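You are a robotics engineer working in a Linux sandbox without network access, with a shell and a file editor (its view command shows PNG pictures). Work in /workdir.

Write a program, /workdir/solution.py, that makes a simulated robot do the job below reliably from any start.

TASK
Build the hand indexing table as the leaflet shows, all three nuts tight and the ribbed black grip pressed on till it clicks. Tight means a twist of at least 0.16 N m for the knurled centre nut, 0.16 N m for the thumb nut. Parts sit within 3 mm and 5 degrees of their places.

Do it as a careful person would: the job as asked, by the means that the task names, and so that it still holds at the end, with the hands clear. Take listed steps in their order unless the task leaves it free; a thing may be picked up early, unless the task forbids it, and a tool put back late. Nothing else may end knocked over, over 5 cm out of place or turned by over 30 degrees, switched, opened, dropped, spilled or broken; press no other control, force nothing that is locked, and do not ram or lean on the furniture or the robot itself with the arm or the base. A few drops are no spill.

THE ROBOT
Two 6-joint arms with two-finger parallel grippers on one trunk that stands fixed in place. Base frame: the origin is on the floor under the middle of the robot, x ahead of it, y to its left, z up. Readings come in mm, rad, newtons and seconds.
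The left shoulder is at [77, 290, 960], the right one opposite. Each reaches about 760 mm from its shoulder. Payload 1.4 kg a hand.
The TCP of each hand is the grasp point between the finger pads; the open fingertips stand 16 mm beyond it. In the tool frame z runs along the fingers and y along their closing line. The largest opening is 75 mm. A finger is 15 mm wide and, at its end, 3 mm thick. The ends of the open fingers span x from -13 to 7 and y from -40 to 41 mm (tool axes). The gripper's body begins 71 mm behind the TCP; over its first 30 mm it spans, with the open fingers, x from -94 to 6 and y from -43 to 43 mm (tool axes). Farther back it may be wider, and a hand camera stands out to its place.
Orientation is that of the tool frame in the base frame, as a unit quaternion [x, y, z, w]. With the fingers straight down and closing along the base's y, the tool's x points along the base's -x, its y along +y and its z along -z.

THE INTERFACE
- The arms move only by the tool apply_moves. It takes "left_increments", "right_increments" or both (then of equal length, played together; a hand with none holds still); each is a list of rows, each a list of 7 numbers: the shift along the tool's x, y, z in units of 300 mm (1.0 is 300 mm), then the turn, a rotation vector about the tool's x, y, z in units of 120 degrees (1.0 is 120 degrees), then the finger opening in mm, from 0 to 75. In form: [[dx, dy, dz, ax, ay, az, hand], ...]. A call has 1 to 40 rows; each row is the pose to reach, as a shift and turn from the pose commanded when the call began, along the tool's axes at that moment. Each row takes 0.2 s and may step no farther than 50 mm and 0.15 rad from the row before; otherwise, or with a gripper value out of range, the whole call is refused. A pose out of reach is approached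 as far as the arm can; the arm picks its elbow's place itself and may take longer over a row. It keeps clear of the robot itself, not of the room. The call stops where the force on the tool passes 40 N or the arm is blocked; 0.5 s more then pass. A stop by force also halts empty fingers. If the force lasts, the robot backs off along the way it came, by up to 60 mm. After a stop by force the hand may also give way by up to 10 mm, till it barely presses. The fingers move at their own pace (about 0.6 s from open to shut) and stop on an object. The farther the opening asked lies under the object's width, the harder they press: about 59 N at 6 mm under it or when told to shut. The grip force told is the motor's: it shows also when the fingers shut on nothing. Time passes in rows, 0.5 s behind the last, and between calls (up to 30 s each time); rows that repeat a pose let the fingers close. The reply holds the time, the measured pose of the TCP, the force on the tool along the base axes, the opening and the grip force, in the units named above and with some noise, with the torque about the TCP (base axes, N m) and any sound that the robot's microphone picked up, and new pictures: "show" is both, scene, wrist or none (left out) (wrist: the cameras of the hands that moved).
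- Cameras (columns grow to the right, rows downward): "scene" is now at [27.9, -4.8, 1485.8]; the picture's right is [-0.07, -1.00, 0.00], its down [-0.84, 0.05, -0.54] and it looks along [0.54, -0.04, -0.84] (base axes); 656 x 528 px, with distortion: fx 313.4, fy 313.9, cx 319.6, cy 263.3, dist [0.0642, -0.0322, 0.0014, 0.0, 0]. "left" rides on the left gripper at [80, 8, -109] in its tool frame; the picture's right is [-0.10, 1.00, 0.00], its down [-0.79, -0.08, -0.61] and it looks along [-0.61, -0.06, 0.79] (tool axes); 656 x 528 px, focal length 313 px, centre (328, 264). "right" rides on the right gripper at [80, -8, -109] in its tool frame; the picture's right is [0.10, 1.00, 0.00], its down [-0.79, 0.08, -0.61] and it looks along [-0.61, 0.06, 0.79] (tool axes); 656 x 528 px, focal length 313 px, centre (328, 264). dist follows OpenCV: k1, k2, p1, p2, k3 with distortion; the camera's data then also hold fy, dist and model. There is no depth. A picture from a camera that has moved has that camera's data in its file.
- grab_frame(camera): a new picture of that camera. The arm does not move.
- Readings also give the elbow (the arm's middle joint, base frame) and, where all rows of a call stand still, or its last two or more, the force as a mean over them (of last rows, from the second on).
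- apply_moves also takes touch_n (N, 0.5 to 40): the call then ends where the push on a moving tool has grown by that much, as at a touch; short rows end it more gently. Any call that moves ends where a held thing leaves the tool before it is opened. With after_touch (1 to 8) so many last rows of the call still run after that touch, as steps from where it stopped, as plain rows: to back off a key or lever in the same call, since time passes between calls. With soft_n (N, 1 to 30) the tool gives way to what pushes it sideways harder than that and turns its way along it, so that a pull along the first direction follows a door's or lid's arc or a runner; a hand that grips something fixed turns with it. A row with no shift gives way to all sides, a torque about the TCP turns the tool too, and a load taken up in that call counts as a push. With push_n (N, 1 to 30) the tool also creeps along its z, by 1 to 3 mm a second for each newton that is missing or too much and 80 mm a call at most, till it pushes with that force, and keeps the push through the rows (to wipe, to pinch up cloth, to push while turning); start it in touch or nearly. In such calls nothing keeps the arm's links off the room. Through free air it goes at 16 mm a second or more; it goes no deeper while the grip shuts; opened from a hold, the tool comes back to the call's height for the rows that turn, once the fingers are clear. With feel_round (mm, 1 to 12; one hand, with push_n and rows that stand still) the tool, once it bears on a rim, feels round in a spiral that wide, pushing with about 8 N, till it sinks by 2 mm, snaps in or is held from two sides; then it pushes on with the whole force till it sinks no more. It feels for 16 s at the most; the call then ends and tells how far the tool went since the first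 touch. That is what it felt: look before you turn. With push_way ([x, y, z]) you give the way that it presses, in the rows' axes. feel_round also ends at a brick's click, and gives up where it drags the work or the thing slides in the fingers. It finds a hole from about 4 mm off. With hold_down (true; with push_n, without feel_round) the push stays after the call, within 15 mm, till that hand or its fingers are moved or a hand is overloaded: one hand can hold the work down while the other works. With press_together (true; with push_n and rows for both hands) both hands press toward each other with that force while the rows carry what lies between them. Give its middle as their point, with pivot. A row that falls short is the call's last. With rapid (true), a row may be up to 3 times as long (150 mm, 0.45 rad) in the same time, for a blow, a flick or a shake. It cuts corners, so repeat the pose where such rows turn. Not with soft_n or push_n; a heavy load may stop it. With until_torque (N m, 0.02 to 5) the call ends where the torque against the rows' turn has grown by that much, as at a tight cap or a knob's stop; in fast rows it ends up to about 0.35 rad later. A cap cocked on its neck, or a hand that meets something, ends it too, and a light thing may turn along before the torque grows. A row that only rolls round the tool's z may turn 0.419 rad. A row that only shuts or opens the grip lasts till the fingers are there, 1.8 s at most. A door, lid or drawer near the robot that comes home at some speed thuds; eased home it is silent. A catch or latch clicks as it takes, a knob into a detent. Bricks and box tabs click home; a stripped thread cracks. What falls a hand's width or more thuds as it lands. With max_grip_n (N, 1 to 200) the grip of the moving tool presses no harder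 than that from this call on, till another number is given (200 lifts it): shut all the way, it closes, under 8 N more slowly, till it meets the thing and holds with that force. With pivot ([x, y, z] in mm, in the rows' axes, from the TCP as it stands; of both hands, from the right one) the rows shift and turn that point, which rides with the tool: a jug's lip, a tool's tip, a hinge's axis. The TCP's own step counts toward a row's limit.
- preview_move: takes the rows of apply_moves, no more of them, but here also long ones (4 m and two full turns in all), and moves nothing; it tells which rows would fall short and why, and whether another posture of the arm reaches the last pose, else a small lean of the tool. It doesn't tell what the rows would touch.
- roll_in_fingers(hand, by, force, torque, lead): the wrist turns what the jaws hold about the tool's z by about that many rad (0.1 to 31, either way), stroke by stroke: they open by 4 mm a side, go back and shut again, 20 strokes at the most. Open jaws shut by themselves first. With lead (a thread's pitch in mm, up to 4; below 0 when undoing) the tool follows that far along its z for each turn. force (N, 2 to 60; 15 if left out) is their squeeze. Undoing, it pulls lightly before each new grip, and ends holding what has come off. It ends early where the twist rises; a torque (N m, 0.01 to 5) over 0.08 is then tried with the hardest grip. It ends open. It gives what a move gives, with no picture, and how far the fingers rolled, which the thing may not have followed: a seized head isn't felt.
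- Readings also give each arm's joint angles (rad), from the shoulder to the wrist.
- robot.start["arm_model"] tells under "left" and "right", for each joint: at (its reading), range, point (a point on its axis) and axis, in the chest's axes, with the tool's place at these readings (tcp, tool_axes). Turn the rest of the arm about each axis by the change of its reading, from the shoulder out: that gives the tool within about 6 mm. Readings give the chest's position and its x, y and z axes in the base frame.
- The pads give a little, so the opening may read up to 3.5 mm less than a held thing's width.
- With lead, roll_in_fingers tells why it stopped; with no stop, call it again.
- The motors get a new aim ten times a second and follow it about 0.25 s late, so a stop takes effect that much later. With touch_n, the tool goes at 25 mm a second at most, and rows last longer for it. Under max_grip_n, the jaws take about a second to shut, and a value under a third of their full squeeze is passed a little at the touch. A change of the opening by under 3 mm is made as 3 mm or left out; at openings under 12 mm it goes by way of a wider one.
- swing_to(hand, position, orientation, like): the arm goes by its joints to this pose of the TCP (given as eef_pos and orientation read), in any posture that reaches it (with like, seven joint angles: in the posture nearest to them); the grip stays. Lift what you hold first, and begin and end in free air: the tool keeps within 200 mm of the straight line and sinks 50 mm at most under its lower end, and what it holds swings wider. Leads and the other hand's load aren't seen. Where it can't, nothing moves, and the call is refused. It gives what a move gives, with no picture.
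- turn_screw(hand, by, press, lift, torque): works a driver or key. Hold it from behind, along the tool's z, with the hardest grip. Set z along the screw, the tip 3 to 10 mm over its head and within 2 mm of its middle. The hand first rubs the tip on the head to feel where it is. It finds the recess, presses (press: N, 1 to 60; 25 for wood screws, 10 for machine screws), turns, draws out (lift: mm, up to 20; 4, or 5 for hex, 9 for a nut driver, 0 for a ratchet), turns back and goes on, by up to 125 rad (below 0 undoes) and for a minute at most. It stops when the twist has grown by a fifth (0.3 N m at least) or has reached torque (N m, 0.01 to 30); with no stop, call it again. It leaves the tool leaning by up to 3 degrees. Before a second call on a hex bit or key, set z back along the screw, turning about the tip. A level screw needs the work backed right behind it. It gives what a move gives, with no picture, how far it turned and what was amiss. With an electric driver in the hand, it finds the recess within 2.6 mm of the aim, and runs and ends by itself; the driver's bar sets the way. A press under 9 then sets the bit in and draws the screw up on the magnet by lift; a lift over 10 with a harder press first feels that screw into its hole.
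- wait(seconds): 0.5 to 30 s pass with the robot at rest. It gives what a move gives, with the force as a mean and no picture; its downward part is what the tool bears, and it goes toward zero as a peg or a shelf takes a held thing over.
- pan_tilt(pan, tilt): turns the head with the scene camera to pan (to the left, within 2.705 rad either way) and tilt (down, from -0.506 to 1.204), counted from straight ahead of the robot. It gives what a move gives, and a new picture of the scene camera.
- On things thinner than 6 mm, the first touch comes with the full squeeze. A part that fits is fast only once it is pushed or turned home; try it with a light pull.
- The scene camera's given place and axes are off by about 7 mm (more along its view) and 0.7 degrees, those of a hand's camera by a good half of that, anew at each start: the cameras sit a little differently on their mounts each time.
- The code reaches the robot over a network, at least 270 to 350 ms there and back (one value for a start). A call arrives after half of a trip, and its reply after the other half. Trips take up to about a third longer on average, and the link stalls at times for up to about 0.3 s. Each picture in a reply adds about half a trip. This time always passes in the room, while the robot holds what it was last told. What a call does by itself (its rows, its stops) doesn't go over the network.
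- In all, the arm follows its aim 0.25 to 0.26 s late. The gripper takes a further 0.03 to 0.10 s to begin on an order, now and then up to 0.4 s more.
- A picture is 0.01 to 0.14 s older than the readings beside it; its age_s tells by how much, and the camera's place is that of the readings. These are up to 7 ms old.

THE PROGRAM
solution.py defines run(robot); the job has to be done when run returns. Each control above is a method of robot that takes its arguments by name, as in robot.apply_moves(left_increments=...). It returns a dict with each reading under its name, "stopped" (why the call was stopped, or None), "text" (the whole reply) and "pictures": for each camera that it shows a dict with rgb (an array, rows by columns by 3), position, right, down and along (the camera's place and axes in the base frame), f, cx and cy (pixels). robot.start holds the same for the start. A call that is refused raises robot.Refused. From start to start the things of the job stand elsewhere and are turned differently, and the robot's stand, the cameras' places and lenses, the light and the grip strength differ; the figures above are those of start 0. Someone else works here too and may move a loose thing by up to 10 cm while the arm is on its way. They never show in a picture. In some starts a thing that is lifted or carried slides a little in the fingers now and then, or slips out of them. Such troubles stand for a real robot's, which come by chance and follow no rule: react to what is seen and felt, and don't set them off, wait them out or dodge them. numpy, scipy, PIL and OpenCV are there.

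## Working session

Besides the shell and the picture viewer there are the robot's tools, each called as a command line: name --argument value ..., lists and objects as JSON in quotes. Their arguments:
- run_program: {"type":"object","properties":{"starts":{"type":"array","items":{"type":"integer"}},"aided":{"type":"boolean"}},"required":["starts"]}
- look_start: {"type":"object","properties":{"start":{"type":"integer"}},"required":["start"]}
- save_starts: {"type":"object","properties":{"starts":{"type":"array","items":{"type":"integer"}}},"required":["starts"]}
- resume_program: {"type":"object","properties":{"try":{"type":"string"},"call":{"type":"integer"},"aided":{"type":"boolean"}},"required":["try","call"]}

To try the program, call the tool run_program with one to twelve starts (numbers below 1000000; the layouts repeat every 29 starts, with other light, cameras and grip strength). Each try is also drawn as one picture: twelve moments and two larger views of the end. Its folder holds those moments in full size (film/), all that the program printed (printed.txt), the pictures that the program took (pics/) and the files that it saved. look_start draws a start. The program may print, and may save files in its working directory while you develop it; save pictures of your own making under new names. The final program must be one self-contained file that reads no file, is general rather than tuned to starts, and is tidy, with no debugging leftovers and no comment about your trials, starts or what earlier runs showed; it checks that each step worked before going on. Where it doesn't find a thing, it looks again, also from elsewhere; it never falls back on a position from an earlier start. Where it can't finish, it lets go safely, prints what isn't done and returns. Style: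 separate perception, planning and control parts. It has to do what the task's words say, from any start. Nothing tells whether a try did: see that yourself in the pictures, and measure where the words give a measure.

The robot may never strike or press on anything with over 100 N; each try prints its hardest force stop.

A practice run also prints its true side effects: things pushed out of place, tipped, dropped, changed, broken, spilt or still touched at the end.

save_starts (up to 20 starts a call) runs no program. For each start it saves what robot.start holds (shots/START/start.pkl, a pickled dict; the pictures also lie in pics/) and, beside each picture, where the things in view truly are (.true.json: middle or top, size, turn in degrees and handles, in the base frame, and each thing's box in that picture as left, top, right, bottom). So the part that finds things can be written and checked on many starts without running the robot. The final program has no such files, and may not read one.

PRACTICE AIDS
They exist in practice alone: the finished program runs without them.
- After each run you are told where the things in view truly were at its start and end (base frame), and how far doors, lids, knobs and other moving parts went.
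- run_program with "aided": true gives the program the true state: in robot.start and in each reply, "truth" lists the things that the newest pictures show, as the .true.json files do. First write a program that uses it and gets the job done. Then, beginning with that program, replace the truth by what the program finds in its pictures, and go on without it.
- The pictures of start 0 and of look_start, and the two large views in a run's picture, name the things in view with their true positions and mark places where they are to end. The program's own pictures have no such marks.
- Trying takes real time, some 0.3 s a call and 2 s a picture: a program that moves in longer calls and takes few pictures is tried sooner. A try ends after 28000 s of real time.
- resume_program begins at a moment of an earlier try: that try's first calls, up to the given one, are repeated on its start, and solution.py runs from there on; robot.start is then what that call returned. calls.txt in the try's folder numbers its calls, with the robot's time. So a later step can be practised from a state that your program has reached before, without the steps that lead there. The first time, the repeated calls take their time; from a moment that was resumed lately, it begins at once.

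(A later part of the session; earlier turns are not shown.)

run_program --starts '[30,32,34,36,39,40,42,44]'

```text
start 30: the program ran to its end; ended at 1369 s after 490 calls; force stops 0; side effects: none; picture: runs/026_start30/film.png
truly, at the start (base frame, mm): thrust bearing middle [374.0, 125.0, 748.0], turned -33.0 degrees; worm wheel middle [278.0, -12.0, 755.0], turned -58.0 degrees; slotted face plate middle [362.0, 237.0, 753.0], turned -163.0 degrees; worm shaft middle [428.0, -205.0, 760.0], turned -2.0 degrees; half shell middle [348.0, -231.0, 748.0], turned 173.0 degrees; saddle clamp middle [536.0, 77.0, 748.0], turned 54.0 degrees; half shell middle [532.0, 135.0, 748.0], turned 7.0 degrees; saddle clamp middle [631.0, -267.0, 748.0], turned -96.0 degrees; thumb nut middle [312.0, -367.0, 747.0], turned 25.0 degrees; thumb nut middle [525.0, -50.0, 747.0], turned 118.0 degrees; knurled centre nut middle [296.0, -191.0, 747.0], turned 86.0 degrees; ribbed hand grip middle [416.0, -331.0, 764.0], turned -110.0 degrees; worm holder middle [429.0, -195.0, 751.0], turned -95.0 degrees; knob holder middle [415.0, -332.0, 744.0], turned -110.0 degrees
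truly, at the end (base frame, mm): thrust bearing middle [455.0, -27.0, 762.0], turned 19.0 degrees; worm wheel middle [455.0, -27.0, 786.0], turned 1.0 degrees; slotted face plate middle [455.0, -27.0, 814.0], turned -90.0 degrees; worm shaft middle [411.0, -36.0, 777.0], turned 180.0 degrees; half shell middle [411.0, -71.0, 769.0], turned 90.0 degrees; saddle clamp middle [411.0, -71.0, 785.0], turned 90.0 degrees; half shell middle [411.0, 17.0, 769.0], turned 90.0 degrees; saddle clamp middle [411.0, 17.0, 785.0], turned -89.0 degrees; thumb nut middle [394.0, -71.0, 800.0], turned -154.0 degrees; thumb nut middle [394.0, 17.0, 800.0], turned -70.0 degrees; knurled centre nut middle [455.0, -27.0, 834.0], turned -20.0 degrees; ribbed hand grip middle [411.0, -99.0, 777.0], turned 0.0 degrees; sample gear middle [355.0, -488.0, 749.0], turned -90.0 degrees; knob holder middle [415.0, -332.0, 744.0], turned -110.0 degrees; brown sample mailer left inner wall middle [350.0, -587.0, 741.0], turned to 0.0 degrees (shut 90.0, open 0.0); brown sample mailer left wall top middle [350.0, -620.0, 741.0], turned to 0.0 degrees (shut 90.0, open 0.0)
truly, parts that move: brown sample mailer left inner wall turns from 90 (shut) to 0 (open) degrees: 0 at the start, 0 to 0 on the way, 0 at the end; brown sample mailer left wall top turns from 90 (shut) to 0 (open) degrees: 0 at the start, 0 to 0 on the way, 0 at the end
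The table is built.

start 32: the program ran to its end; ended at 1432 s after 482 calls; force stops 0; side effects: none; picture: runs/026_start32/film.png
truly, at the start (base frame, mm): thrust bearing middle [381.0, 408.0, 748.0], turned 166.0 degrees; worm wheel middle [289.0, 348.0, 755.0], turned 17.0 degrees; slotted face plate middle [515.0, 369.0, 753.0], turned -77.0 degrees; worm shaft middle [577.0, 8.0, 760.0], turned 0.0 degrees; half shell middle [251.0, -103.0, 748.0], turned 118.0 degrees; saddle clamp middle [351.0, 245.0, 748.0], turned 74.0 degrees; half shell middle [378.0, -204.0, 748.0], turned 101.0 degrees; saddle clamp middle [285.0, 135.0, 748.0], turned -34.0 degrees; thumb nut middle [546.0, -95.0, 747.0], turned 89.0 degrees; thumb nut middle [256.0, 56.0, 747.0], turned 81.0 degrees; knurled centre nut middle [439.0, 40.0, 747.0], turned 153.0 degrees; ribbed hand grip middle [469.0, -88.0, 764.0], turned -53.0 degrees; knob holder middle [470.0, -88.0, 744.0], turned -53.0 degrees; sample gear middle [355.0, -338.0, 749.0], turned -90.0 degrees; worm holder middle [577.0, 18.0, 751.0], turned -93.0 degrees
truly, at the end (base frame, mm): thrust bearing middle [455.0, 123.0, 762.0], turned -42.0 degrees; worm wheel middle [455.0, 123.0, 786.0], turned -3.0 degrees; slotted face plate middle [455.0, 123.0, 814.0], turned -90.0 degrees; worm shaft middle [411.0, 113.0, 777.0], turned 0.0 degrees; half shell middle [411.0, 167.0, 769.0], turned -90.0 degrees; saddle clamp middle [411.0, 167.0, 785.0], turned 90.0 degrees; half shell middle [411.0, 79.0, 769.0], turned 90.0 degrees; saddle clamp middle [411.0, 79.0, 785.0], turned -90.0 degrees; thumb nut middle [394.0, 79.0, 800.0], turned -125.0 degrees; thumb nut middle [394.0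, 167.0, 800.0], turned -123.0 degrees; knurled centre nut middle [455.0, 123.0, 834.0], turned -10.0 degrees; ribbed hand grip middle [411.0, 50.0, 777.0], turned 0.0 degrees; brown sample mailer left front ear middle [265.0, -513.0, 741.0], turned to -0.0 degrees (shut 90.0, open 0.0); brown sample mailer left inner wall middle [350.0, -437.0, 741.0], turned to 0.0 degrees (shut 90.0, open 0.0); brown sample mailer left wall top middle [350.0, -470.0, 741.0], turned to 0.0 degrees (shut 90.0, open 0.0); sample gear middle [355.0, -338.0, 749.0], turned -90.0 degrees
truly, parts that move: brown sample mailer left front ear turns from 90 (shut) to 0 (open) degrees: -0 at the start, -0 to -0 on the way, -0 at the end; brown sample mailer left inner wall turns from 90 (shut) to 0 (open) degrees: 0 at the start, 0 to 0 on the way, 0 at the end; brown sample mailer left wall top turns from 90 (shut) to 0 (open) degrees: 0 at the start, 0 to 0 on the way, 0 at the end; brown sample mailer left outer wall turns from 90 (shut) to 0 (open) degrees: -0 at the start, -0 to -0 on the way, -0 at the end
centre nut: it doesn't lie as it did a moment ago
centre nut: it isn't where it was
centre nut: it isn't to be found
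centre nut: it isn't to be found
centre nut: it isn't to be found
centre nut: it isn't to be found
centre nut: it isn't to be found
The table is built.

start 34: the program ran to its end; ended at 1262 s after 446 calls; force stops 0; side effects: none; picture: runs/026_start34/film.png
truly, at the start (base frame, mm): thrust bearing middle [329.0, 490.0, 748.0], turned -179.0 degrees; worm wheel middle [430.0, 498.0, 755.0], turned -122.0 degrees; slotted face plate middle [486.0, 348.0, 753.0], turned -84.0 degrees; worm shaft middle [546.0, 12.0, 760.0], turned 13.0 degrees; half shell middle [314.0, 112.0, 748.0], turned 49.0 degrees; saddle clamp middle [286.0, -19.0, 748.0], turned 113.0 degrees; half shell middle [564.0, 151.0, 748.0], turned -93.0 degrees; saddle clamp middle [451.0, 257.0, 748.0], turned 35.0 degrees; thumb nut middle [277.0, -192.0, 747.0], turned -128.0 degrees; thumb nut middle [364.0, 24.0, 747.0], turned 98.0 degrees; knurled centre nut middle [277.0, 273.0, 747.0], turned -169.0 degrees; ribbed hand grip middle [426.0, -52.0, 764.0], turned -83.0 degrees; knob holder middle [426.0, -53.0, 744.0], turned -83.0 degrees; worm holder middle [544.0, 22.0, 751.0], turned -79.0 degrees; sample gear middle [355.0, -288.0, 749.0], turned -90.0 degrees
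truly, at the end (base frame, mm): slotted face plate middle [455.0, 173.0, 814.0], turned -90.0 degrees; worm shaft middle [411.0, 163.0, 777.0], turned 180.0 degrees; half shell middle [411.0, 217.0, 769.0], turned 90.0 degrees; saddle clamp middle [411.0, 129.0, 785.0], turned 90.0 degrees; half shell middle [411.0, 129.0, 769.0], turned -90.0 degrees; saddle clamp middle [411.0, 217.0, 785.0], turned 90.0 degrees; thumb nut middle [394.0, 129.0, 800.0], turned -83.0 degrees; thumb nut middle [394.0, 217.0, 800.0], turned -115.0 degrees; knurled centre nut middle [455.0, 173.0, 834.0], turned 139.0 degrees; ribbed hand grip middle [411.0, 100.0, 777.0], turned 0.0 degrees; brown sample mailer left front ear middle [264.0, -463.0, 741.0], turned to -0.0 degrees (shut 90.0, open 0.0); brown sample mailer left wall top middle [350.0, -420.0, 741.0], turned to 0.0 degrees (shut 90.0, open 0.0); brown sample mailer left inner wall middle [350.0, -387.0, 741.0], turned to 0.0 degrees (shut 90.0, open 0.0); brown sample mailer left outer wall middle [350.0, -454.0, 741.0], turned to -0.0 degrees (shut 90.0, open 0.0); sample gear middle [355.0, -288.0, 749.0], turned -90.0 degrees; brown sample mailer front wall middle [263.0, -583.0, 741.0], turned to 0.0 degrees (shut 90.0, open 0.0)
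truly, parts that move: brown sample mailer left outer wall turns from 90 (shut) to 0 (open) degrees: -0 at the start, -0 to -0 on the way, -0 at the end; brown sample mailer left wall top turns from 90 (shut) to 0 (open) degrees: 0 at the start, 0 to 0 on the way, 0 at the end; brown sample mailer left inner wall turns from 90 (shut) to 0 (open) degrees: 0 at the start, 0 to 0 on the way, 0 at the end; brown sample mailer front wall turns from 90 (shut) to 0 (open) degrees: 0 at the start, 0 to 0 on the way, 0 at the end; brown sample mailer left front ear turns from 90 (shut) to 0 (open) degrees: -0 at the start, -0 to -0 on the way, -0 at the end
thrust bearing: it doesn't lie as it did a moment ago
The table is built.

start 36: the program ran to its end; ended at 300 s after 98 calls; force stops 0; side effects: none; picture: runs/026_start36/film.png
truly, at the start (base frame, mm): thrust bearing middle [261.0, 295.0, 748.0], turned -104.0 degrees; worm wheel middle [357.0, 234.0, 755.0], turned -111.0 degrees; slotted face plate middle [501.0, 206.0, 753.0], turned 59.0 degrees; worm shaft middle [426.0, -114.0, 760.0], turned -29.0 degrees; half shell middle [292.0, -230.0, 748.0], turned 147.0 degrees; saddle clamp middle [283.0, 83.0, 748.0], turned -100.0 degrees; half shell middle [668.0, -212.0, 748.0], turned -18.0 degrees; saddle clamp middle [254.0, -168.0, 748.0], turned -10.0 degrees; thumb nut middle [349.0, -143.0, 747.0], turned -156.0 degrees; thumb nut middle [371.0, -15.0, 747.0], turned 90.0 degrees; knurled centre nut middle [275.0, -66.0, 747.0], turned 127.0 degrees; ribbed hand grip middle [474.0, -267.0, 764.0], turned -70.0 degrees; worm holder middle [431.0, -106.0, 751.0], turned -122.0 degrees; knob holder middle [474.0, -268.0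, 744.0], turned -70.0 degrees; sample gear middle [355.0, -388.0, 749.0], turned -90.0 degrees; hand table leaflet middle [701.0, 61.0, 873.0], turned -93.0 degrees
truly, at the end (base frame, mm): thrust bearing middle [455.0, 73.0, 762.0], turned 135.0 degrees; worm wheel middle [455.0, 73.0, 786.0], turned -129.0 degrees; slotted face plate middle [501.0, 206.0, 753.0], turned 59.0 degrees; worm shaft middle [426.0, -114.0, 760.0], turned -29.0 degrees; half shell middle [411.0, 29.0, 769.0], turned 90.0 degrees; saddle clamp middle [283.0, 83.0, 748.0], turned -100.0 degrees; half shell middle [668.0, -212.0, 748.0], turned -18.0 degrees; saddle clamp middle [254.0, -168.0, 748.0], turned -10.0 degrees; thumb nut middle [349.0, -143.0, 747.0], turned -156.0 degrees; thumb nut middle [371.0, -15.0, 747.0], turned 90.0 degrees; knurled centre nut middle [275.0, -66.0, 747.0], turned 127.0 degrees; ribbed hand grip middle [474.0, -267.0, 764.0], turned -70.0 degrees; sample gear middle [355.0, -388.0, 749.0], turned -90.0 degrees; brown sample mailer left inner wall middle [350.0, -487.0, 741.0], turned to 0.0 degrees (shut 90.0, open 0.0); brown sample mailer left front ear middle [264.0, -563.0, 741.0], turned to -0.0 degrees (shut 90.0, open 0.0); brown sample mailer left wall top middle [350.0, -520.0, 741.0], turned to 0.0 degrees (shut 90.0, open 0.0)
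truly, parts that move: brown sample mailer left inner wall turns from 90 (shut) to 0 (open) degrees: 0 at the start, 0 to 0 on the way, 0 at the end; brown sample mailer left wall top turns from 90 (shut) to 0 (open) degrees: 0 at the start, 0 to 0 on the way, 0 at the end; brown sample mailer left front ear turns from 90 (shut) to 0 (open) degrees: -0 at the start, -0 to -0 on the way, -0 at the end
half shell: there is no way to take it
half shell: there is no way to take it
half shell: there is no way to take it
half shell: there is no way to take it
half shell: there is no way to take it
half shell: there is no way to take it
half shell: there is no way to take it
half shell: there is no way to take it
half shell: there is no way to take it
half shell: there is no way to take it
half shell: there is no way to take it
half shell: there is no way to take it
half shell: there is no way to take it
Not fitted: half shell, worm shaft, saddle clamp, saddle clamp, thumb nut, thumb nut, hand grip, face plate, centre nut

start 39: the program ran to its end; ended at 1266 s after 463 calls; force stops 0; side effects: none; picture: runs/026_start39/film.png
truly, at the start (base frame, mm): thrust bearing middle [408.0, 47.0, 748.0], turned 70.0 degrees; worm wheel middle [649.0, 157.0, 755.0], turned -143.0 degrees; slotted face plate middle [519.0, 305.0, 753.0], turned 62.0 degrees; worm shaft middle [640.0, -207.0, 760.0], turned -2.0 degrees; half shell middle [532.0, -132.0, 748.0], turned -130.0 degrees; saddle clamp middle [446.0, -81.0, 748.0], turned 21.0 degrees; saddle clamp middle [475.0, 121.0, 748.0], turned 151.0 degrees; thumb nut middle [393.0, -94.0, 747.0], turned -175.0 degrees; thumb nut middle [493.0, -70.0, 747.0], turned -134.0 degrees; knurled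 centre nut middle [564.0, 181.0, 747.0], turned 129.0 degrees; ribbed hand grip middle [563.0, -213.0, 764.0], turned -98.0 degrees; knob holder middle [563.0, -214.0, 744.0], turned -98.0 degrees; sample gear middle [455.0, -438.0, 749.0], turned -90.0 degrees; worm holder middle [641.0, -197.0, 751.0], turned -94.0 degrees
truly, at the end (base frame, mm): worm wheel middle [555.0, 23.0, 786.0], turned -160.0 degrees; slotted face plate middle [555.0, 24.0, 814.0], turned -3.0 degrees; worm shaft middle [511.0, 14.0, 777.0], turned 0.0 degrees; half shell middle [511.0, 67.0, 769.0], turned -90.0 degrees; saddle clamp middle [511.0, -21.0, 785.0], turned 90.0 degrees; half shell middle [511.0, -21.0, 769.0], turned 90.0 degrees; saddle clamp middle [512.0, 67.0, 785.0], turned 90.0 degrees; thumb nut middle [494.0, -21.0, 800.0], turned -59.0 degrees; thumb nut middle [494.0, 67.0, 800.0], turned -7.0 degrees; knurled centre nut middle [555.0, 23.0, 834.0], turned 30.0 degrees; ribbed hand grip middle [511.0, -49.0, 777.0], turned 0.0 degrees; sample gear middle [455.0, -438.0, 749.0], turned -90.0 degrees; brown sample mailer left inner wall middle [450.0, -537.0, 741.0], turned to 0.0 degrees (shut 90.0, open 0.0); brown sample mailer left front ear middle [365.0, -613.0, 741.0], turned to -0.0 degrees (shut 90.0, open 0.0); brown sample mailer left wall top middle [450.0, -570.0, 741.0], turned to 0.0 degrees (shut 90.0, open 0.0); brown sample mailer left outer wall middle [450.0, -604.0, 741.0], turned to -0.0 degrees (shut 90.0, open 0.0)
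truly, parts that move: brown sample mailer left front ear turns from 90 (shut) to 0 (open) degrees: -0 at the start, -0 to -0 on the way, -0 at the end; brown sample mailer left inner wall turns from 90 (shut) to 0 (open) degrees: 0 at the start, 0 to 0 on the way, 0 at the end; brown sample mailer left wall top turns from 90 (shut) to 0 (open) degrees: 0 at the start, 0 to 0 on the way, 0 at the end; brown sample mailer left outer wall turns from 90 (shut) to 0 (open) degrees: -0 at the start, -0 to -0 on the way, -0 at the end
The table is built.

start 40: the program ran to its end; ended at 456 s after 160 calls; force stops 0; side effects: none; picture: runs/026_start40/film.png
truly, at the start (base frame, mm): thrust bearing middle [358.0, 63.0, 748.0], turned 10.0 degrees; worm wheel middle [519.0, 376.0, 755.0], turned -125.0 degrees; slotted face plate middle [514.0, 252.0, 753.0], turned 80.0 degrees; worm shaft middle [574.0, -29.0, 760.0], turned -5.0 degrees; half shell middle [333.0, -67.0, 748.0], turned 155.0 degrees; saddle clamp middle [640.0, 122.0, 748.0], turned -136.0 degrees; half shell middle [527.0, -125.0, 748.0], turned -101.0 degrees; saddle clamp middle [372.0, -191.0, 748.0], turned 170.0 degrees; thumb nut middle [439.0, -268.0, 747.0], turned -177.0 degrees; thumb nut middle [444.0, 37.0, 747.0], turned 179.0 degrees; knurled centre nut middle [435.0, 386.0, 747.0], turned 58.0 degrees; ribbed hand grip middle [417.0, -104.0, 764.0], turned -56.0 degrees; knob holder middle [418.0, -105.0, 744.0], turned -56.0 degrees; sample gear middle [455.0, -338.0, 749.0], turned -90.0 degrees; worm holder middle [575.0, -19.0, 751.0], turned -97.0 degrees; brown sample mailer left inner wall middle [450.0, -437.0, 741.0], turned to 0.0 degrees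 (shut 90.0, open 0.0)
truly, at the end (base frame, mm): thrust bearing middle [555.0, 123.0, 762.0], turned 28.0 degrees; worm wheel middle [555.0, 123.0, 786.0], turned -154.0 degrees; slotted face plate middle [514.0, 252.0, 753.0], turned 80.0 degrees; worm shaft middle [512.0, 113.0, 777.0], turned -180.0 degrees; half shell middle [512.0, 167.0, 769.0], turned -90.0 degrees; saddle clamp middle [640.0, 122.0, 748.0], turned -136.0 degrees; half shell middle [512.0, 79.0, 769.0], turned -90.0 degrees; saddle clamp middle [511.0, 79.0, 785.0], turned 90.0 degrees; thumb nut middle [439.0, -268.0, 747.0], turned -177.0 degrees; thumb nut middle [444.0, 37.0, 747.0], turned 179.0 degrees; knurled centre nut middle [435.0, 386.0, 747.0], turned 58.0 degrees; ribbed hand grip middle [417.0, -104.0, 764.0], turned -56.0 degrees; brown sample mailer left front ear middle [365.0, -513.0, 741.0], turned to -0.0 degrees (shut 90.0, open 0.0); brown sample mailer left inner wall middle [450.0, -437.0, 741.0], turned to 0.0 degrees (shut 90.0, open 0.0); brown sample mailer left wall top middle [450.0, -470.0, 741.0], turned to 0.0 degrees (shut 90.0, open 0.0); sample gear middle [455.0, -338.0, 749.0], turned -90.0 degrees
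truly, parts that move: brown sample mailer left inner wall turns from 90 (shut) to 0 (open) degrees: 0 at the start, 0 to 0 on the way, 0 at the end; brown sample mailer left front ear turns from 90 (shut) to 0 (open) degrees: -0 at the start, -0 to -0 on the way, -0 at the end; brown sample mailer left wall top turns from 90 (shut) to 0 (open) degrees: 0 at the start, 0 to 0 on the way, 0 at the end; brown sample mailer left outer wall turns from 90 (shut) to 0 (open) degrees: -0 at the start, -0 to -0 on the way, -0 at the end
saddle clamp: there is no way to take it
saddle clamp: there is no way to take it
saddle clamp: there is no way to take it
saddle clamp: there is no way to take it
saddle clamp: there is no way to take it
saddle clamp: there is no way to take it
saddle clamp: there is no way to take it
saddle clamp: there is no way to take it
saddle clamp: there is no way to take it
saddle clamp: there is no way to take it
saddle clamp: there is no way to take it
saddle clamp: there is no way to take it
saddle clamp: there is no way to take it
Not fitted: saddle clamp, thumb nut, thumb nut, hand grip, face plate, centre nut

start 42: the program ran to its end; ended at 1292 s after 456 calls; force stops 0; side effects: none; picture: runs/026_start42/film.png
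truly, at the start (base frame, mm): thrust bearing middle [265.0, 181.0, 748.0], turned 143.0 degrees; worm wheel middle [331.0, 325.0, 755.0], turned -144.0 degrees; slotted face plate middle [476.0, 326.0, 753.0], turned -154.0 degrees; worm shaft middle [509.0, -113.0, 760.0], turned 2.0 degrees; half shell middle [243.0, -66.0, 748.0], turned -25.0 degrees; saddle clamp middle [287.0, 21.0, 748.0], turned 65.0 degrees; half shell middle [227.0, -171.0, 748.0], turned 50.0 degrees; saddle clamp middle [404.0, -166.0, 748.0], turned -61.0 degrees; thumb nut middle [315.0, 105.0, 747.0], turned 71.0 degrees; thumb nut middle [347.0, 158.0, 747.0], turned 170.0 degrees; knurled centre nut middle [571.0, 73.0, 747.0], turned -96.0 degrees; ribbed hand grip middle [332.0, -188.0, 764.0], turned -118.0 degrees; knob holder middle [332.0, -188.0, 744.0], turned -118.0 degrees; worm holder middle [509.0, -103.0, 751.0], turned -91.0 degrees; sample gear middle [355.0, -338.0, 749.0], turned -90.0 degrees; hand table leaflet middle [722.0, 133.0, 873.0], turned -93.0 degrees
truly, at the end (base frame, mm): slotted face plate middle [455.0, 123.0, 814.0], turned -179.0 degrees; worm shaft middle [411.0, 114.0, 777.0], turned 180.0 degrees; half shell middle [411.0, 167.0, 769.0], turned 90.0 degrees; saddle clamp middle [411.0, 79.0, 785.0], turned 90.0 degrees; half shell middle [411.0, 79.0, 769.0], turned -90.0 degrees; saddle clamp middle [411.0, 167.0, 785.0], turned -90.0 degrees; thumb nut middle [394.0, 167.0, 800.0], turned -151.0 degrees; thumb nut middle [394.0, 79.0, 800.0], turned 4.0 degrees; knurled centre nut middle [455.0, 123.0, 834.0], turned 162.0 degrees; ribbed hand grip middle [411.0, 51.0, 777.0], turned 0.0 degrees; brown sample mailer left inner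 wall middle [350.0, -437.0, 741.0], turned to 0.0 degrees (shut 90.0, open 0.0); brown sample mailer left front ear middle [264.0, -513.0, 741.0], turned to -0.0 degrees (shut 90.0, open 0.0); brown sample mailer left wall top middle [350.0, -470.0, 741.0], turned to 0.0 degrees (shut 90.0, open 0.0); sample gear middle [355.0, -338.0, 749.0], turned -90.0 degrees; brown sample mailer left outer wall middle [350.0, -504.0, 741.0], turned to -0.0 degrees (shut 90.0, open 0.0); brown sample mailer left back ear middle [436.0, -513.0, 741.0], turned to 0.0 degrees (shut 90.0, open 0.0)
truly, parts that move: brown sample mailer left front ear turns from 90 (shut) to 0 (open) degrees: -0 at the start, -0 to -0 on the way, -0 at the end; brown sample mailer left inner wall turns from 90 (shut) to 0 (open) degrees: 0 at the start, 0 to 0 on the way, 0 at the end; brown sample mailer left wall top turns from 90 (shut) to 0 (open) degrees: 0 at the start, 0 to 0 on the way, 0 at the end; brown sample mailer left outer wall turns from 90 (shut) to 0 (open) degrees: -0 at the start, -0 to -0 on the way, -0 at the end; brown sample mailer left back ear turns from 90 (shut) to 0 (open) degrees: 0 at the start, 0 to 0 on the way, 0 at the end
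The table is built.

start 44: the program ran to its end; ended at 1346 s after 469 calls; force stops 0; side effects: none; picture: runs/026_start44/film.png
truly, at the start (base frame, mm): thrust bearing middle [560.0, 56.0, 748.0], turned -112.0 degrees; worm wheel middle [359.0, 160.0, 755.0], turned -124.0 degrees; slotted face plate middle [541.0, 359.0, 753.0], turned 91.0 degrees; worm shaft middle [415.0, -97.0, 760.0], turned 23.0 degrees; half shell middle [234.0, 171.0, 748.0], turned -161.0 degrees; saddle clamp middle [493.0, -51.0, 748.0], turned -115.0 degrees; half shell middle [463.0, 162.0, 748.0], turned 56.0 degrees; saddle clamp middle [302.0, -73.0, 748.0], turned 18.0 degrees; thumb nut middle [295.0, 61.0, 747.0], turned -165.0 degrees; knurled centre nut middle [478.0, 228.0, 747.0], turned 98.0 degrees; ribbed hand grip middle [308.0, -165.0, 764.0], turned -65.0 degrees; knob holder middle [308.0, -166.0, 744.0], turned -65.0 degrees; worm holder middle [412.0, -87.0, 751.0], turned -70.0 degrees; sample gear middle [355.0, -388.0, 749.0], turned -90.0 degrees; brown sample mailer left inner wall middle [350.0, -487.0, 741.0], turned to 0.0 degrees (shut 90.0, open 0.0)
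truly, at the end (base frame, mm): thrust bearing middle [455.0, 73.0, 762.0], turned -143.0 degrees; worm wheel middle [455.0, 73.0, 786.0], turned -41.0 degrees; slotted face plate middle [455.0, 73.0, 814.0], turned 90.0 degrees; worm shaft middle [412.0, 64.0, 777.0], turned -180.0 degrees; half shell middle [412.0, 29.0, 769.0], turned 90.0 degrees; saddle clamp middle [412.0, 117.0, 785.0], turned -90.0 degrees; half shell middle [411.0, 117.0, 769.0], turned 90.0 degrees; saddle clamp middle [412.0, 29.0, 785.0], turned -90.0 degrees; thumb nut middle [394.0, 117.0, 800.0], turned -39.0 degrees; thumb nut middle [394.0, 29.0, 800.0], turned 15.0 degrees; knurled centre nut middle [455.0, 73.0, 834.0], turned -16.0 degrees; ribbed hand grip middle [412.0, 1.0, 777.0], turned 0.0 degrees; sample gear middle [355.0, -388.0, 749.0], turned -90.0 degrees; brown sample mailer left inner wall middle [350.0, -487.0, 741.0], turned to 0.0 degrees (shut 90.0, open 0.0); brown sample mailer left wall top middle [350.0, -520.0, 741.0], turned to 0.0 degrees (shut 90.0, open 0.0); brown sample mailer left front ear middle [264.0, -563.0, 741.0], turned to -0.0 degrees (shut 90.0, open 0.0)
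truly, parts that move: brown sample mailer left inner wall turns from 90 (shut) to 0 (open) degrees: 0 at the start, 0 to 0 on the way, 0 at the end; brown sample mailer left wall top turns from 90 (shut) to 0 (open) degrees: 0 at the start, 0 to 0 on the way, 0 at the end; brown sample mailer left front ear turns from 90 (shut) to 0 (open) degrees: -0 at the start, -0 to -0 on the way, -0 at the end; brown sample mailer left outer wall turns from 90 (shut) to 0 (open) degrees: -0 at the start, -0 to -0 on the way, -0 at the end; brown sample mailer left lid wing turns from 90 (shut) to 0 (open) degrees: 0 at the start, 0 to 0 on the way, 0 at the end
thrust bearing: it doesn't lie as it did a moment ago
half shell: the right arm stopped: right hand out of reach, approached as far as the arm can
half shell: the right arm stopped: right hand out of reach, approached as far as the arm can
The table is built.
```

```bash
cd /workdir; ls; wc -l src/*.py dbg.py; cat mk.sh; cat lg.sh; cat ed.py
```

```text
__pycache__
a.txt
b.txt
base.pkl
base2.pkl
built.py
cal1.py
cal2.py
cal3.py
cal4.py
cal5.py
cal6.py
cal7.py
cal8.py
crop.py
dbg.py
dev.py
dv.py
ed.py
exp1.py
explib.py
fitdev.py
fr.py
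hand.pkl
kin.py
layouts.pkl
lg.sh
m.png
mk.sh
mo.py
o0025_base.jpg
o0025_seated.jpg
o0049_base.jpg
o0049_seated.jpg
o0053_base.jpg
o0053_seated.jpg
o0054_base.jpg
o0054_seated.jpg
o0072_base.jpg
o0072_seated.jpg
o0077_base.jpg
o0077_seated.jpg
o0078_base.jpg
o0078_seated.jpg
o0103_base.jpg
o0103_seated.jpg
o0109_base.jpg
o0109_seated.jpg
o0114_base.jpg
o0114_seated.jpg
o0132_base.jpg
o0132_seated.jpg
o0136_base.jpg
o0136_seated.jpg
o0137_base.jpg
o0137_seated.jpg
o0153_base.jpg
o0153_seated.jpg
o0157_base.jpg
o0157_seated.jpg
o0158_base.jpg
o0158_seated.jpg
o0177_base.jpg
o0177_seated.jpg
o0178_base.jpg
o0178_seated.jpg
o0180_base.jpg
o0180_seated.jpg
o0197_base.jpg
o0197_seated.jpg
o0200_base.jpg
o0200_seated.jpg
o0205_base.jpg
o0205_seated.jpg
o0220_base.jpg
o0220_seated.jpg
o0223_base.jpg
o0223_seated.jpg
o0228_base.jpg
o0228_seated.jpg
o0266_base.jpg
o0266_seated.jpg
o0268_base.jpg
o0268_seated.jpg
o0280_base.jpg
o0280_seated.jpg
o0301_base.jpg
o0301_seated.jpg
o0325_base.jpg
o0325_seated.jpg
o0347_base.jpg
o0347_seated.jpg
o0371_base.jpg
o0371_seated.jpg
o0378_base.jpg
o0378_seated.jpg
o0399_base.jpg
o0399_seated.jpg
o0403_base.jpg
o0403_seated.jpg
o0420_base.jpg
o0420_seated.jpg
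o0425_base.jpg
o0425_seated.jpg
o0444_base.jpg
o0444_seated.jpg
pics
runs
shots
shp.py
shp2.py
shp3.py
solution.py
src
src_old
start0
t1.py
t10.py
t11.py
t12.py
t13.py
t2.py
t3.py
t4.py
t5.py
t6.py
t7.py
t8.py
t9.py
util.py
v.py
x1.py
x2.py
x3.py
x4.py
x5.py
x6.py
x7.py
x8.py
zo.py
  195 src/a_geometry.py
  149 src/b_models.py
  249 src/c_vision.py
   79 src/d_parts.py
  130 src/e_arm_model.py
  249 src/f_world.py
  233 src/g_planning.py
  161 src/h_control.py
  273 src/i_skills.py
  172 src/j_job.py
   94 dbg.py
 1984 total
#!/bin/bash
# mk.sh [try snapshot]
cd /workdir; cat src/*.py dbg.py $X > solution.py
if [ -n "$1" ]; then echo "RESUME='/workdir/runs/$1/snap$2.pkl'" >> solution.py; else echo "RESUME=None" >> solution.py; fi
python3 -m py_compile solution.py && echo built
#!/bin/bash
# lg.sh try from to [all]
awk -v a=${2:-0} -v b=${3:-9999} '{n=substr($1,2)+0; if(n>=a&&n<=b)print}' runs/$1/log.txt | if [ -z "$4" ]; then grep -v "see_.* ok\|snapshot\|see_neigh\|settle"; else cat; fi | cut -c1-190
def edit(name,*pairs):
    import glob
    p=glob.glob(f'/workdir/src/{name}*.py')[0];s=open(p).read()
    for a,b in zip(pairs[::2],pairs[1::2]):
        if isinstance(a,tuple):
            i=s.index(a[0]);j=s.index(a[1],i) if a[1] else len(s);s=s[:i]+b+s[j:]
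        else:
            assert s.count(a)==1,(s.count(a),a);s=s.replace(a,b)
    open(p,'w').write(s)
```

```bash
cd /workdir; cat src/a_geometry.py src/b_models.py
```

```text
from collections import Counter, namedtuple
from contextlib import suppress
from dataclasses import dataclass, field
from functools import cached_property, lru_cache
from itertools import islice

import cv2
import numpy as np
from scipy.spatial import ConvexHull
from scipy.spatial.transform import Rotation

DEG = np.pi / 180
X, Y, Z = np.eye(3)


# ======================================================================================
# Geometry: poses are 4 x 4 matrices in mm; a twist is [shift, rotation vector]
# ======================================================================================

def unit(v):
    return v / np.maximum(np.linalg.norm(v, axis=-1, keepdims=True), 1e-12)


def rot(vector):
    vector = np.asarray(vector, float)
    return Rotation.from_rotvec(vector.reshape(-1, 3)).as_matrix().reshape(vector.shape + (3,))


def rotvec(R):
    return Rotation.from_matrix(R).as_rotvec()


def pose(p=(0, 0, 0), R=None):
    T = np.eye(4)
    T[:3, 3] = p
    if R is not None:
        T[:3, :3] = R
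    return T


def flat(x, y, z, yaw=0.0):
    return pose((x, y, z), rot(Z * yaw))


def inv(T):
    return pose(-T[:3, :3].T @ T[:3, 3], T[:3, :3].T)


def carry(T, points):
    return np.asarray(points, float) @ T[:3, :3].T + T[:3, 3]


def shifted(T, by):
    return pose(by) @ T


def from_twist(twist):
    return pose(twist[:3], rot(twist[3:]))


def to_twist(T):
    return np.r_[T[:3, 3], rotvec(T[:3, :3])]


def heading(T):
    return np.arctan2(T[1, 0], T[0, 0])


def wrap(angle, period=2 * np.pi):
    return (angle + period / 2) % period - period / 2


def spin(axis, angle, point=(0, 0, 0)):
    """The motion that turns about an axis through a point; angle may be an array."""
    R = rot(np.multiply.outer(angle, axis))
    T = np.tile(np.eye(4), R.shape[:-2] + (1, 1))
    T[..., :3, :3], T[..., :3, 3] = R, point - R @ np.asarray(point, float)
    return T


def angle_about(axis, a, b):
    """The turn about an axis that brings direction a nearest to b; all may be arrays."""
    return np.arctan2((axis * np.cross(a, b)).sum(-1), (a * b).sum(-1) - (axis * a).sum(-1) * (axis * b).sum(-1))


def apart(A, B):
    """The distance and the angle between two poses."""
    twist = to_twist(inv(A) @ B)
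    return np.linalg.norm(twist[:3]), np.linalg.norm(twist[3:])


class Solid:
    """A convex body given by its corners, with its faces and points along its edges."""

    def __init__(self, corners, colour, sharp=25 * DEG, spacing=1.2):
        self.corners, self.colour = np.asarray(corners, float), colour
        hull = ConvexHull(self.corners)
        self.planes = np.unique(hull.equations.round(5), axis=0)
        rows = []
        for face, (triangle, neighbours) in enumerate(zip(hull.simplices, hull.neighbors)):
            for k, other in enumerate(neighbours):
                n1, n2 = hull.equations[face, :3], hull.equations[other, :3]
                if other < face or n1 @ n2 > 0.99999:
                    continue
                a, b = self.corners[np.delete(triangle, k)]
                count = max(1, round(np.linalg.norm(b - a) / spacing))
                for s in (np.arange(count) + 0.5) / count:
                    rows.append(np.r_[a + s * (b - a), unit(b - a), n1, n2, n1 @ n2 < np.cos(sharp)])
        self.edges = np.array(rows)


def ring(radius, count=None):
    count = count or int(np.clip(4 * round(radius * 0.7), 16, 64))
    angles = (np.arange(count) + 0.5) * 2 * np.pi / count
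    return radius / np.cos(np.pi / count) ** 0.8 * np.c_[np.cos(angles), np.sin(angles)]


def box(xs, ys, zs, colour):
    return Solid([(x, y, z) for x in xs for y in ys for z in zs], colour)


def rod(radius, span, colour, at=(0, 0), axis=2):
    """A cylinder along a coordinate axis; at gives its other two coordinates."""
    return Solid(np.vstack([np.insert(ring(radius) + at, axis, end, axis=1) for end in span]), colour)


def hole(radius, centre, normal):
    """The rim of a round opening, as edge points."""
    normal = np.asarray(normal, float)
    u = unit(np.cross(normal, X if abs(normal[0]) < 0.9 else Y))
    spokes = unit(ring(radius, int(max(16, 5 * radius))) @ np.array([u, np.cross(normal, u)]))
    normals = np.tile(normal, (len(spokes), 1))
    return np.c_[centre + radius * spokes, np.cross(normal, spokes), normals, normals, np.ones(len(spokes))]


def line(a, b, normal, spacing=1.2):
    """A straight edge drawn on a face, as edge points."""
    a, b = np.asarray(a, float), np.asarray(b, float)
    count = max(1, round(np.linalg.norm(b - a) / spacing))
    return np.array([np.r_[a + s * (b - a), unit(b - a), normal, normal, 1] for s in (np.arange(count) + 0.5) / count])


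class Shape:
    """A rigid thing made of convex solids; marks are further edges, plain solids show none."""

    def __init__(self, solids, marks=(), plain=()):
        self.solids = list(solids) + list(plain)
        self.planes = np.vstack([s.planes for s in self.solids])
        self.starts = np.cumsum([0] + [len(s.planes) for s in self.solids[:-1]])
        self.corners = np.vstack([s.corners for s in self.solids])
        self.colours = np.array([s.colour for s in self.solids])
        edges = np.vstack([s.edges for s in solids] + list(marks) + [np.zeros((0, 13))])
        p, n1, n2 = edges[:, :3], edges[:, 6:9], edges[:, 9:12]
        a, b, c = (self.distance(p + 0.05 * d) < 0 for d in (n1 - n2, n2 - n1, n1 + n2))
        seam = (edges[:, 12] > 0) & (np.abs((n1 * n2).sum(1)) < 0.9) & (a.astype(int) + b + c != 0)
        seam &= ~(c & (a != b))
        self.edges = edges[~seam & (self.distance(p) > -0.15)]

    @cached_property
    def probes(self):
        """Points all over the shape's edges, about 3 mm apart."""
        points = np.vstack([self.corners] + [s.edges[:, :3] for s in self.solids])
        return points[np.unique((points / 3).round(), axis=0, return_index=True)[1]]

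    @cached_property
    def bounds(self):
        return self.corners.min(0), self.corners.max(0)

    def distance(self, points):
        """About how far points lie outside the shape; negative inside."""
        heights = points @ self.planes[:, :3].T + self.planes[:, 3]
        return np.maximum.reduceat(heights, self.starts, axis=1).min(1)

    def cast(self, origin, rays):
        """For each ray the multiple of it at which it enters the shape, and the solid hit."""
        slope = (rays @ self.planes[:, :3].T).astype(np.float32)
        slope[slope == 0] = 1e-9
        t = -(self.planes[:, :3] @ origin + self.planes[:, 3]).astype(np.float32) / slope
        enter = np.maximum.reduceat(np.where(slope < 0, t, -np.inf), self.starts, axis=1)
        leave = np.minimum.reduceat(np.where(slope > 0, t, np.inf), self.starts, axis=1)
        enter = np.where((enter < leave) & (enter > 0), enter, np.inf)
        return enter.min(1), enter.argmin(1)


def gap(a, place_a, b, place_b, enough=15.0):
    """About how far two shapes are apart, up to enough; negative where they overlap."""
    result = enough
    for shape, other, T in ((a, b, inv(place_a) @ place_b), (b, a, inv(place_b) @ place_a)):
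        (low, high), hull = shape.bounds, carry(T, other.corners)
        if (hull.min(0) > high + enough).any() or (hull.max(0) < low - enough).any():
            return enough
        points = carry(T, other.probes)
        points = points[((points > low - result) & (points < high + result)).all(1)]
        result = shape.distance(points).min(initial=result)
    return result


# ======================================================================================
# Models: each part's axes are those it has in the finished table. The table's own frame
# has its origin on the bench under the spindle, x away from the robot and z up.
# ======================================================================================

BENCH = 740.0
WORM_X, WORM_Z, PEDESTAL_Y, PIN_SPACING = -43.6, 36.6, 44.0, 17.0


def lathe(profile, colour, at=(0, 0), axis=2, sharp=25 * DEG):
    """A convex turned body from (radius, place along the axis) pairs."""
    count = len(ring(profile[0][0]))
    return Solid(np.vstack([np.insert(ring(r, count) + at, axis, h, axis=1) for r, h in profile]), colour, sharp)


def base_shape():
    def outline(inset, z):
        return [(x + (10 - inset) * np.cos(a), y + (10 - inset) * np.sin(a), z)
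                for k, (x, y) in enumerate([(46, 50), (-70, 50), (-70, -50), (46, -50)])
                for a in (90 * k + np.arange(0, 91, 15)) * DEG]

    solids = [Solid(outline(0, 0) + outline(0, 12.5) + outline(1.5, 14), "grey"),
              rod(7.9, (14, 84.5), "light"), rod(3.9, (84.5, 93), "light")]
    for s in (1, -1):
        across = (s * PEDESTAL_Y - 6.9, s * PEDESTAL_Y + 6.9)
        solids += [lathe([(4.75, 14), (4.75, 14.5), (2.8, 16.3)], "dark", at, sharp=55 * DEG)
                   for at in ((43, s * 47), (-69, s * 18))]
        solids += [box((WORM_X + t * 10.4, WORM_X + t * 23.9), across, (14, 36.6), "grey") for t in (1, -1)]
        solids += [box((WORM_X - 10.4, WORM_X + 10.4), across, (14, 23.3), "grey"),
                   rod(2.85, (36.6, 45.8), "light", (WORM_X + PIN_SPACING, s * PEDESTAL_Y)),
                   rod(2.9, (36.6, 58.1), "light", (WORM_X - PIN_SPACING, s * PEDESTAL_Y))]
    return Shape(solids)


def bearing_shape():
    return Shape([rod(23.8, (12.2, 17), "steel"), rod(23.8, (0, 4.8), "steel")],
                 [hole(8.1, 17 * Z, Z), hole(8.1, 0 * Z, -Z)], [rod(21.3, (4.8, 12.2), "dark")])


def wheel_shape():
    return Shape([rod(33.6, (0, 11.8), "brass"), rod(17.8, (11.8, 30), "brass")], [hole(8.1, 30 * Z, Z)])


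def plate_shape():
    marks = [hole(8.3, 26 * Z, Z)]
    for k in range(4):
        slot = carry(flat(0, 0, 12, k * np.pi / 2), [(45, 3.75, 0), (24, 3.75, 0), (24, -3.75, 0), (45, -3.75, 0)])
        marks += [line(a, b, Z) for a, b in zip(slot, slot[1:])]
    return Shape([rod(47.55, (0, 12), "steel"), rod(17.8, (12, 26), "steel")], marks)


def nut_shape(radius, bore, colour):
    return Shape([rod(radius, (4, 14), colour)], [hole(bore, 14 * Z, Z)], [rod(radius - 3, (0, 4), colour)])


def arch(radius, centre, side, up):
    """The half of a hole's rim that lies up (1) or down (-1) from its centre, on a face towards side * y."""
    rim = hole(radius, np.array(centre), side * Y)
    rim[:, 9:12] = -up * Z
    return rim[(rim[:, 2] - centre[2]) * up > 0]


def shell_shape():
    solids, marks = [], []
    for s in (1, -1):
        solids += [box((s * 6, s * 10.2), (-7.5, 7.5), (3.2, 16), "brass")]
        solids += [box((s * 6, s * 13.05), (t * 7.5, t * 11.25), (0, 16), "brass") for t in (1, -1)]
        marks += [arch(6, (0, s * 11.25, 16), s, -1), line((-6, s * 11.25, 0), (6, s * 11.25, 0), s * Y)]
    return Shape(solids, marks, [box((-6, 6), (-11.25, 11.25), (3.2, 10), "brass")])


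def clamp_shape():
    legs = [box((s * 6, s * 23.95), (-6.9, 6.9), (0, 6), "red") for s in (1, -1)]
    holes = [hole(3.15, np.array([s * PIN_SPACING, 0, z]), n) for s in (1, -1) for z, n in ((15.4, Z), (0, -Z))]
    shape = Shape([box((-23.95, 23.95), (-6.9, 6.9), (6, 15.4), "red")] + legs, holes)
    notch = (np.abs(shape.edges[:, 0]) < 6.1) & (np.abs(shape.edges[:, 2] - 3.1) < 3)
    shape.edges = np.vstack([shape.edges[~notch]] + [arch(6, (0, s * 6.9, 0), s, 1) for s in (1, -1)])
    return shape


def worm_solids():
    return [rod(r, span, "steel", axis=1) for r, span in
            ((5.95, (-61, 55.8)), (4.9, (-74.6, -61)), (10.7, (-17.8, 17.8)), (8.9, (-31.4, -26.9)),
             (8.9, (26.9, 31.4)))]


def cradle_solids():
    posts = [box((s * 6.5, s * 15.9), (t * 39.9, t * 47.9), (-16.3, 2.4), "light") for s in (1, -1) for t in (1, -1)]
    return [box((-20, 20), (-56, 56), (-16.7, -16.3), "light")] + posts


def grip_solids():
    return [lathe([(20, 11), (20, -8.6), (18.4, -10.2)], "dark", axis=1)]


def grip_marks():
    return [hole(4.4, 11 * Y, Y), hole(12.5, -10.2 * Y, -Y)]


def stand_solids():
    rails = [box((s * 13.6, s * 18.7), (-17.8, 17.8), (-20.6, -16.1), "light") for s in (1, -1)]
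    return [box((-26, 26), (-20, 20), (-21, -20.6), "light")] + rails


def leaflet_shape():
    side = [(0, 0), (193, 0), (134, 265)]
    return Shape([Solid([(x, y, z) for x, z in side for y in (-210, 210)], "light", spacing=6)])


@lru_cache(maxsize=None)
def finger_shape(opening):
    """The two fingers at a whole number of millimetres apart, in the tool's frame."""
    # z, x at the camera's side, x at the back, y inside, y outside
    sections = [(15.5, 6, -6.5, 0, 2.8), (-5, 6, -24, 0.3, 6.5), (-11, 6, -30, 0.5, 7.6), (-50, 7, -78, 2.5, 24),
                (-64, 7, -94, 3, 25.5)]
    return Shape([], plain=[
        Solid([(x, s * (y + opening / 2), c[0]) for c in pair for x in c[1:3] for y in c[3:]], "dark", spacing=3)
        for s in (1, -1) for pair in zip(sections, sections[1:])])


def wrist_shape():
    """The gripper's body, the wrist behind it, and the camera on its stalk."""
    boxes = [((-94, 9), (-46, 46), (-101, -61)), ((-84, -4), (-42, 42), (-215, -101)),
             ((-4, 80), (-14, 14), (-140, -108)), ((66, 106), (-28, 28), (-142, -100))]
    return Shape([], plain=[Solid([(x, y, z) for x in xs for y in ys for z in zs], "dark", spacing=4)
                            for xs, ys, zs in boxes])


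@lru_cache(maxsize=None)
def hand_marks(opening):
    """The edges of the hand that its own camera sees."""
    lines = [([(5.44, -0.69, 15), (6.33, 2.36, 15), (5.84, 7.48, -11.3), (6.3, 23.6, -51.2)], X),
             ([(5.44, -0.69, 15), (8.86, 2.55, -50)], X),
             ([(-5.89, -0.08, 15), (-23.57, 0.31, -5), (-39.59, 1.63, -22)], -Y)]
    marks = [hole(1.08, np.array([2.13, y, -80.0]), -Z) for y in (-19.94, 0, 19.94)] * 3
    for flip in ([1, 1, 1], [1, -1, 1]):
        for points, normal in lines:
            points = (points + Y * opening / 2) * flip
            marks += [line(a, b, normal * flip) for a, b in zip(points, points[1:])]
    return Shape([], marks, [box((-84, -4), (-42, 42), (-215, -150), "dark")])


BASE, LEAFLET, WRIST = base_shape(), leaflet_shape(), wrist_shape()
PALM = Shape([], plain=WRIST.solids[:2])
LEAFLET_FOOT = Shape([Solid([(x, y, z) for x, z in ((0, 0), (25, 0), (25, 50)) for y in (-210, 210)], "light")])
PLATFORM = Shape([], plain=[Solid([(x, y, z) for x in (-100, 165) for y in (-420, 420) for z in (700, 915)], "dark",
                                  spacing=8)])
```

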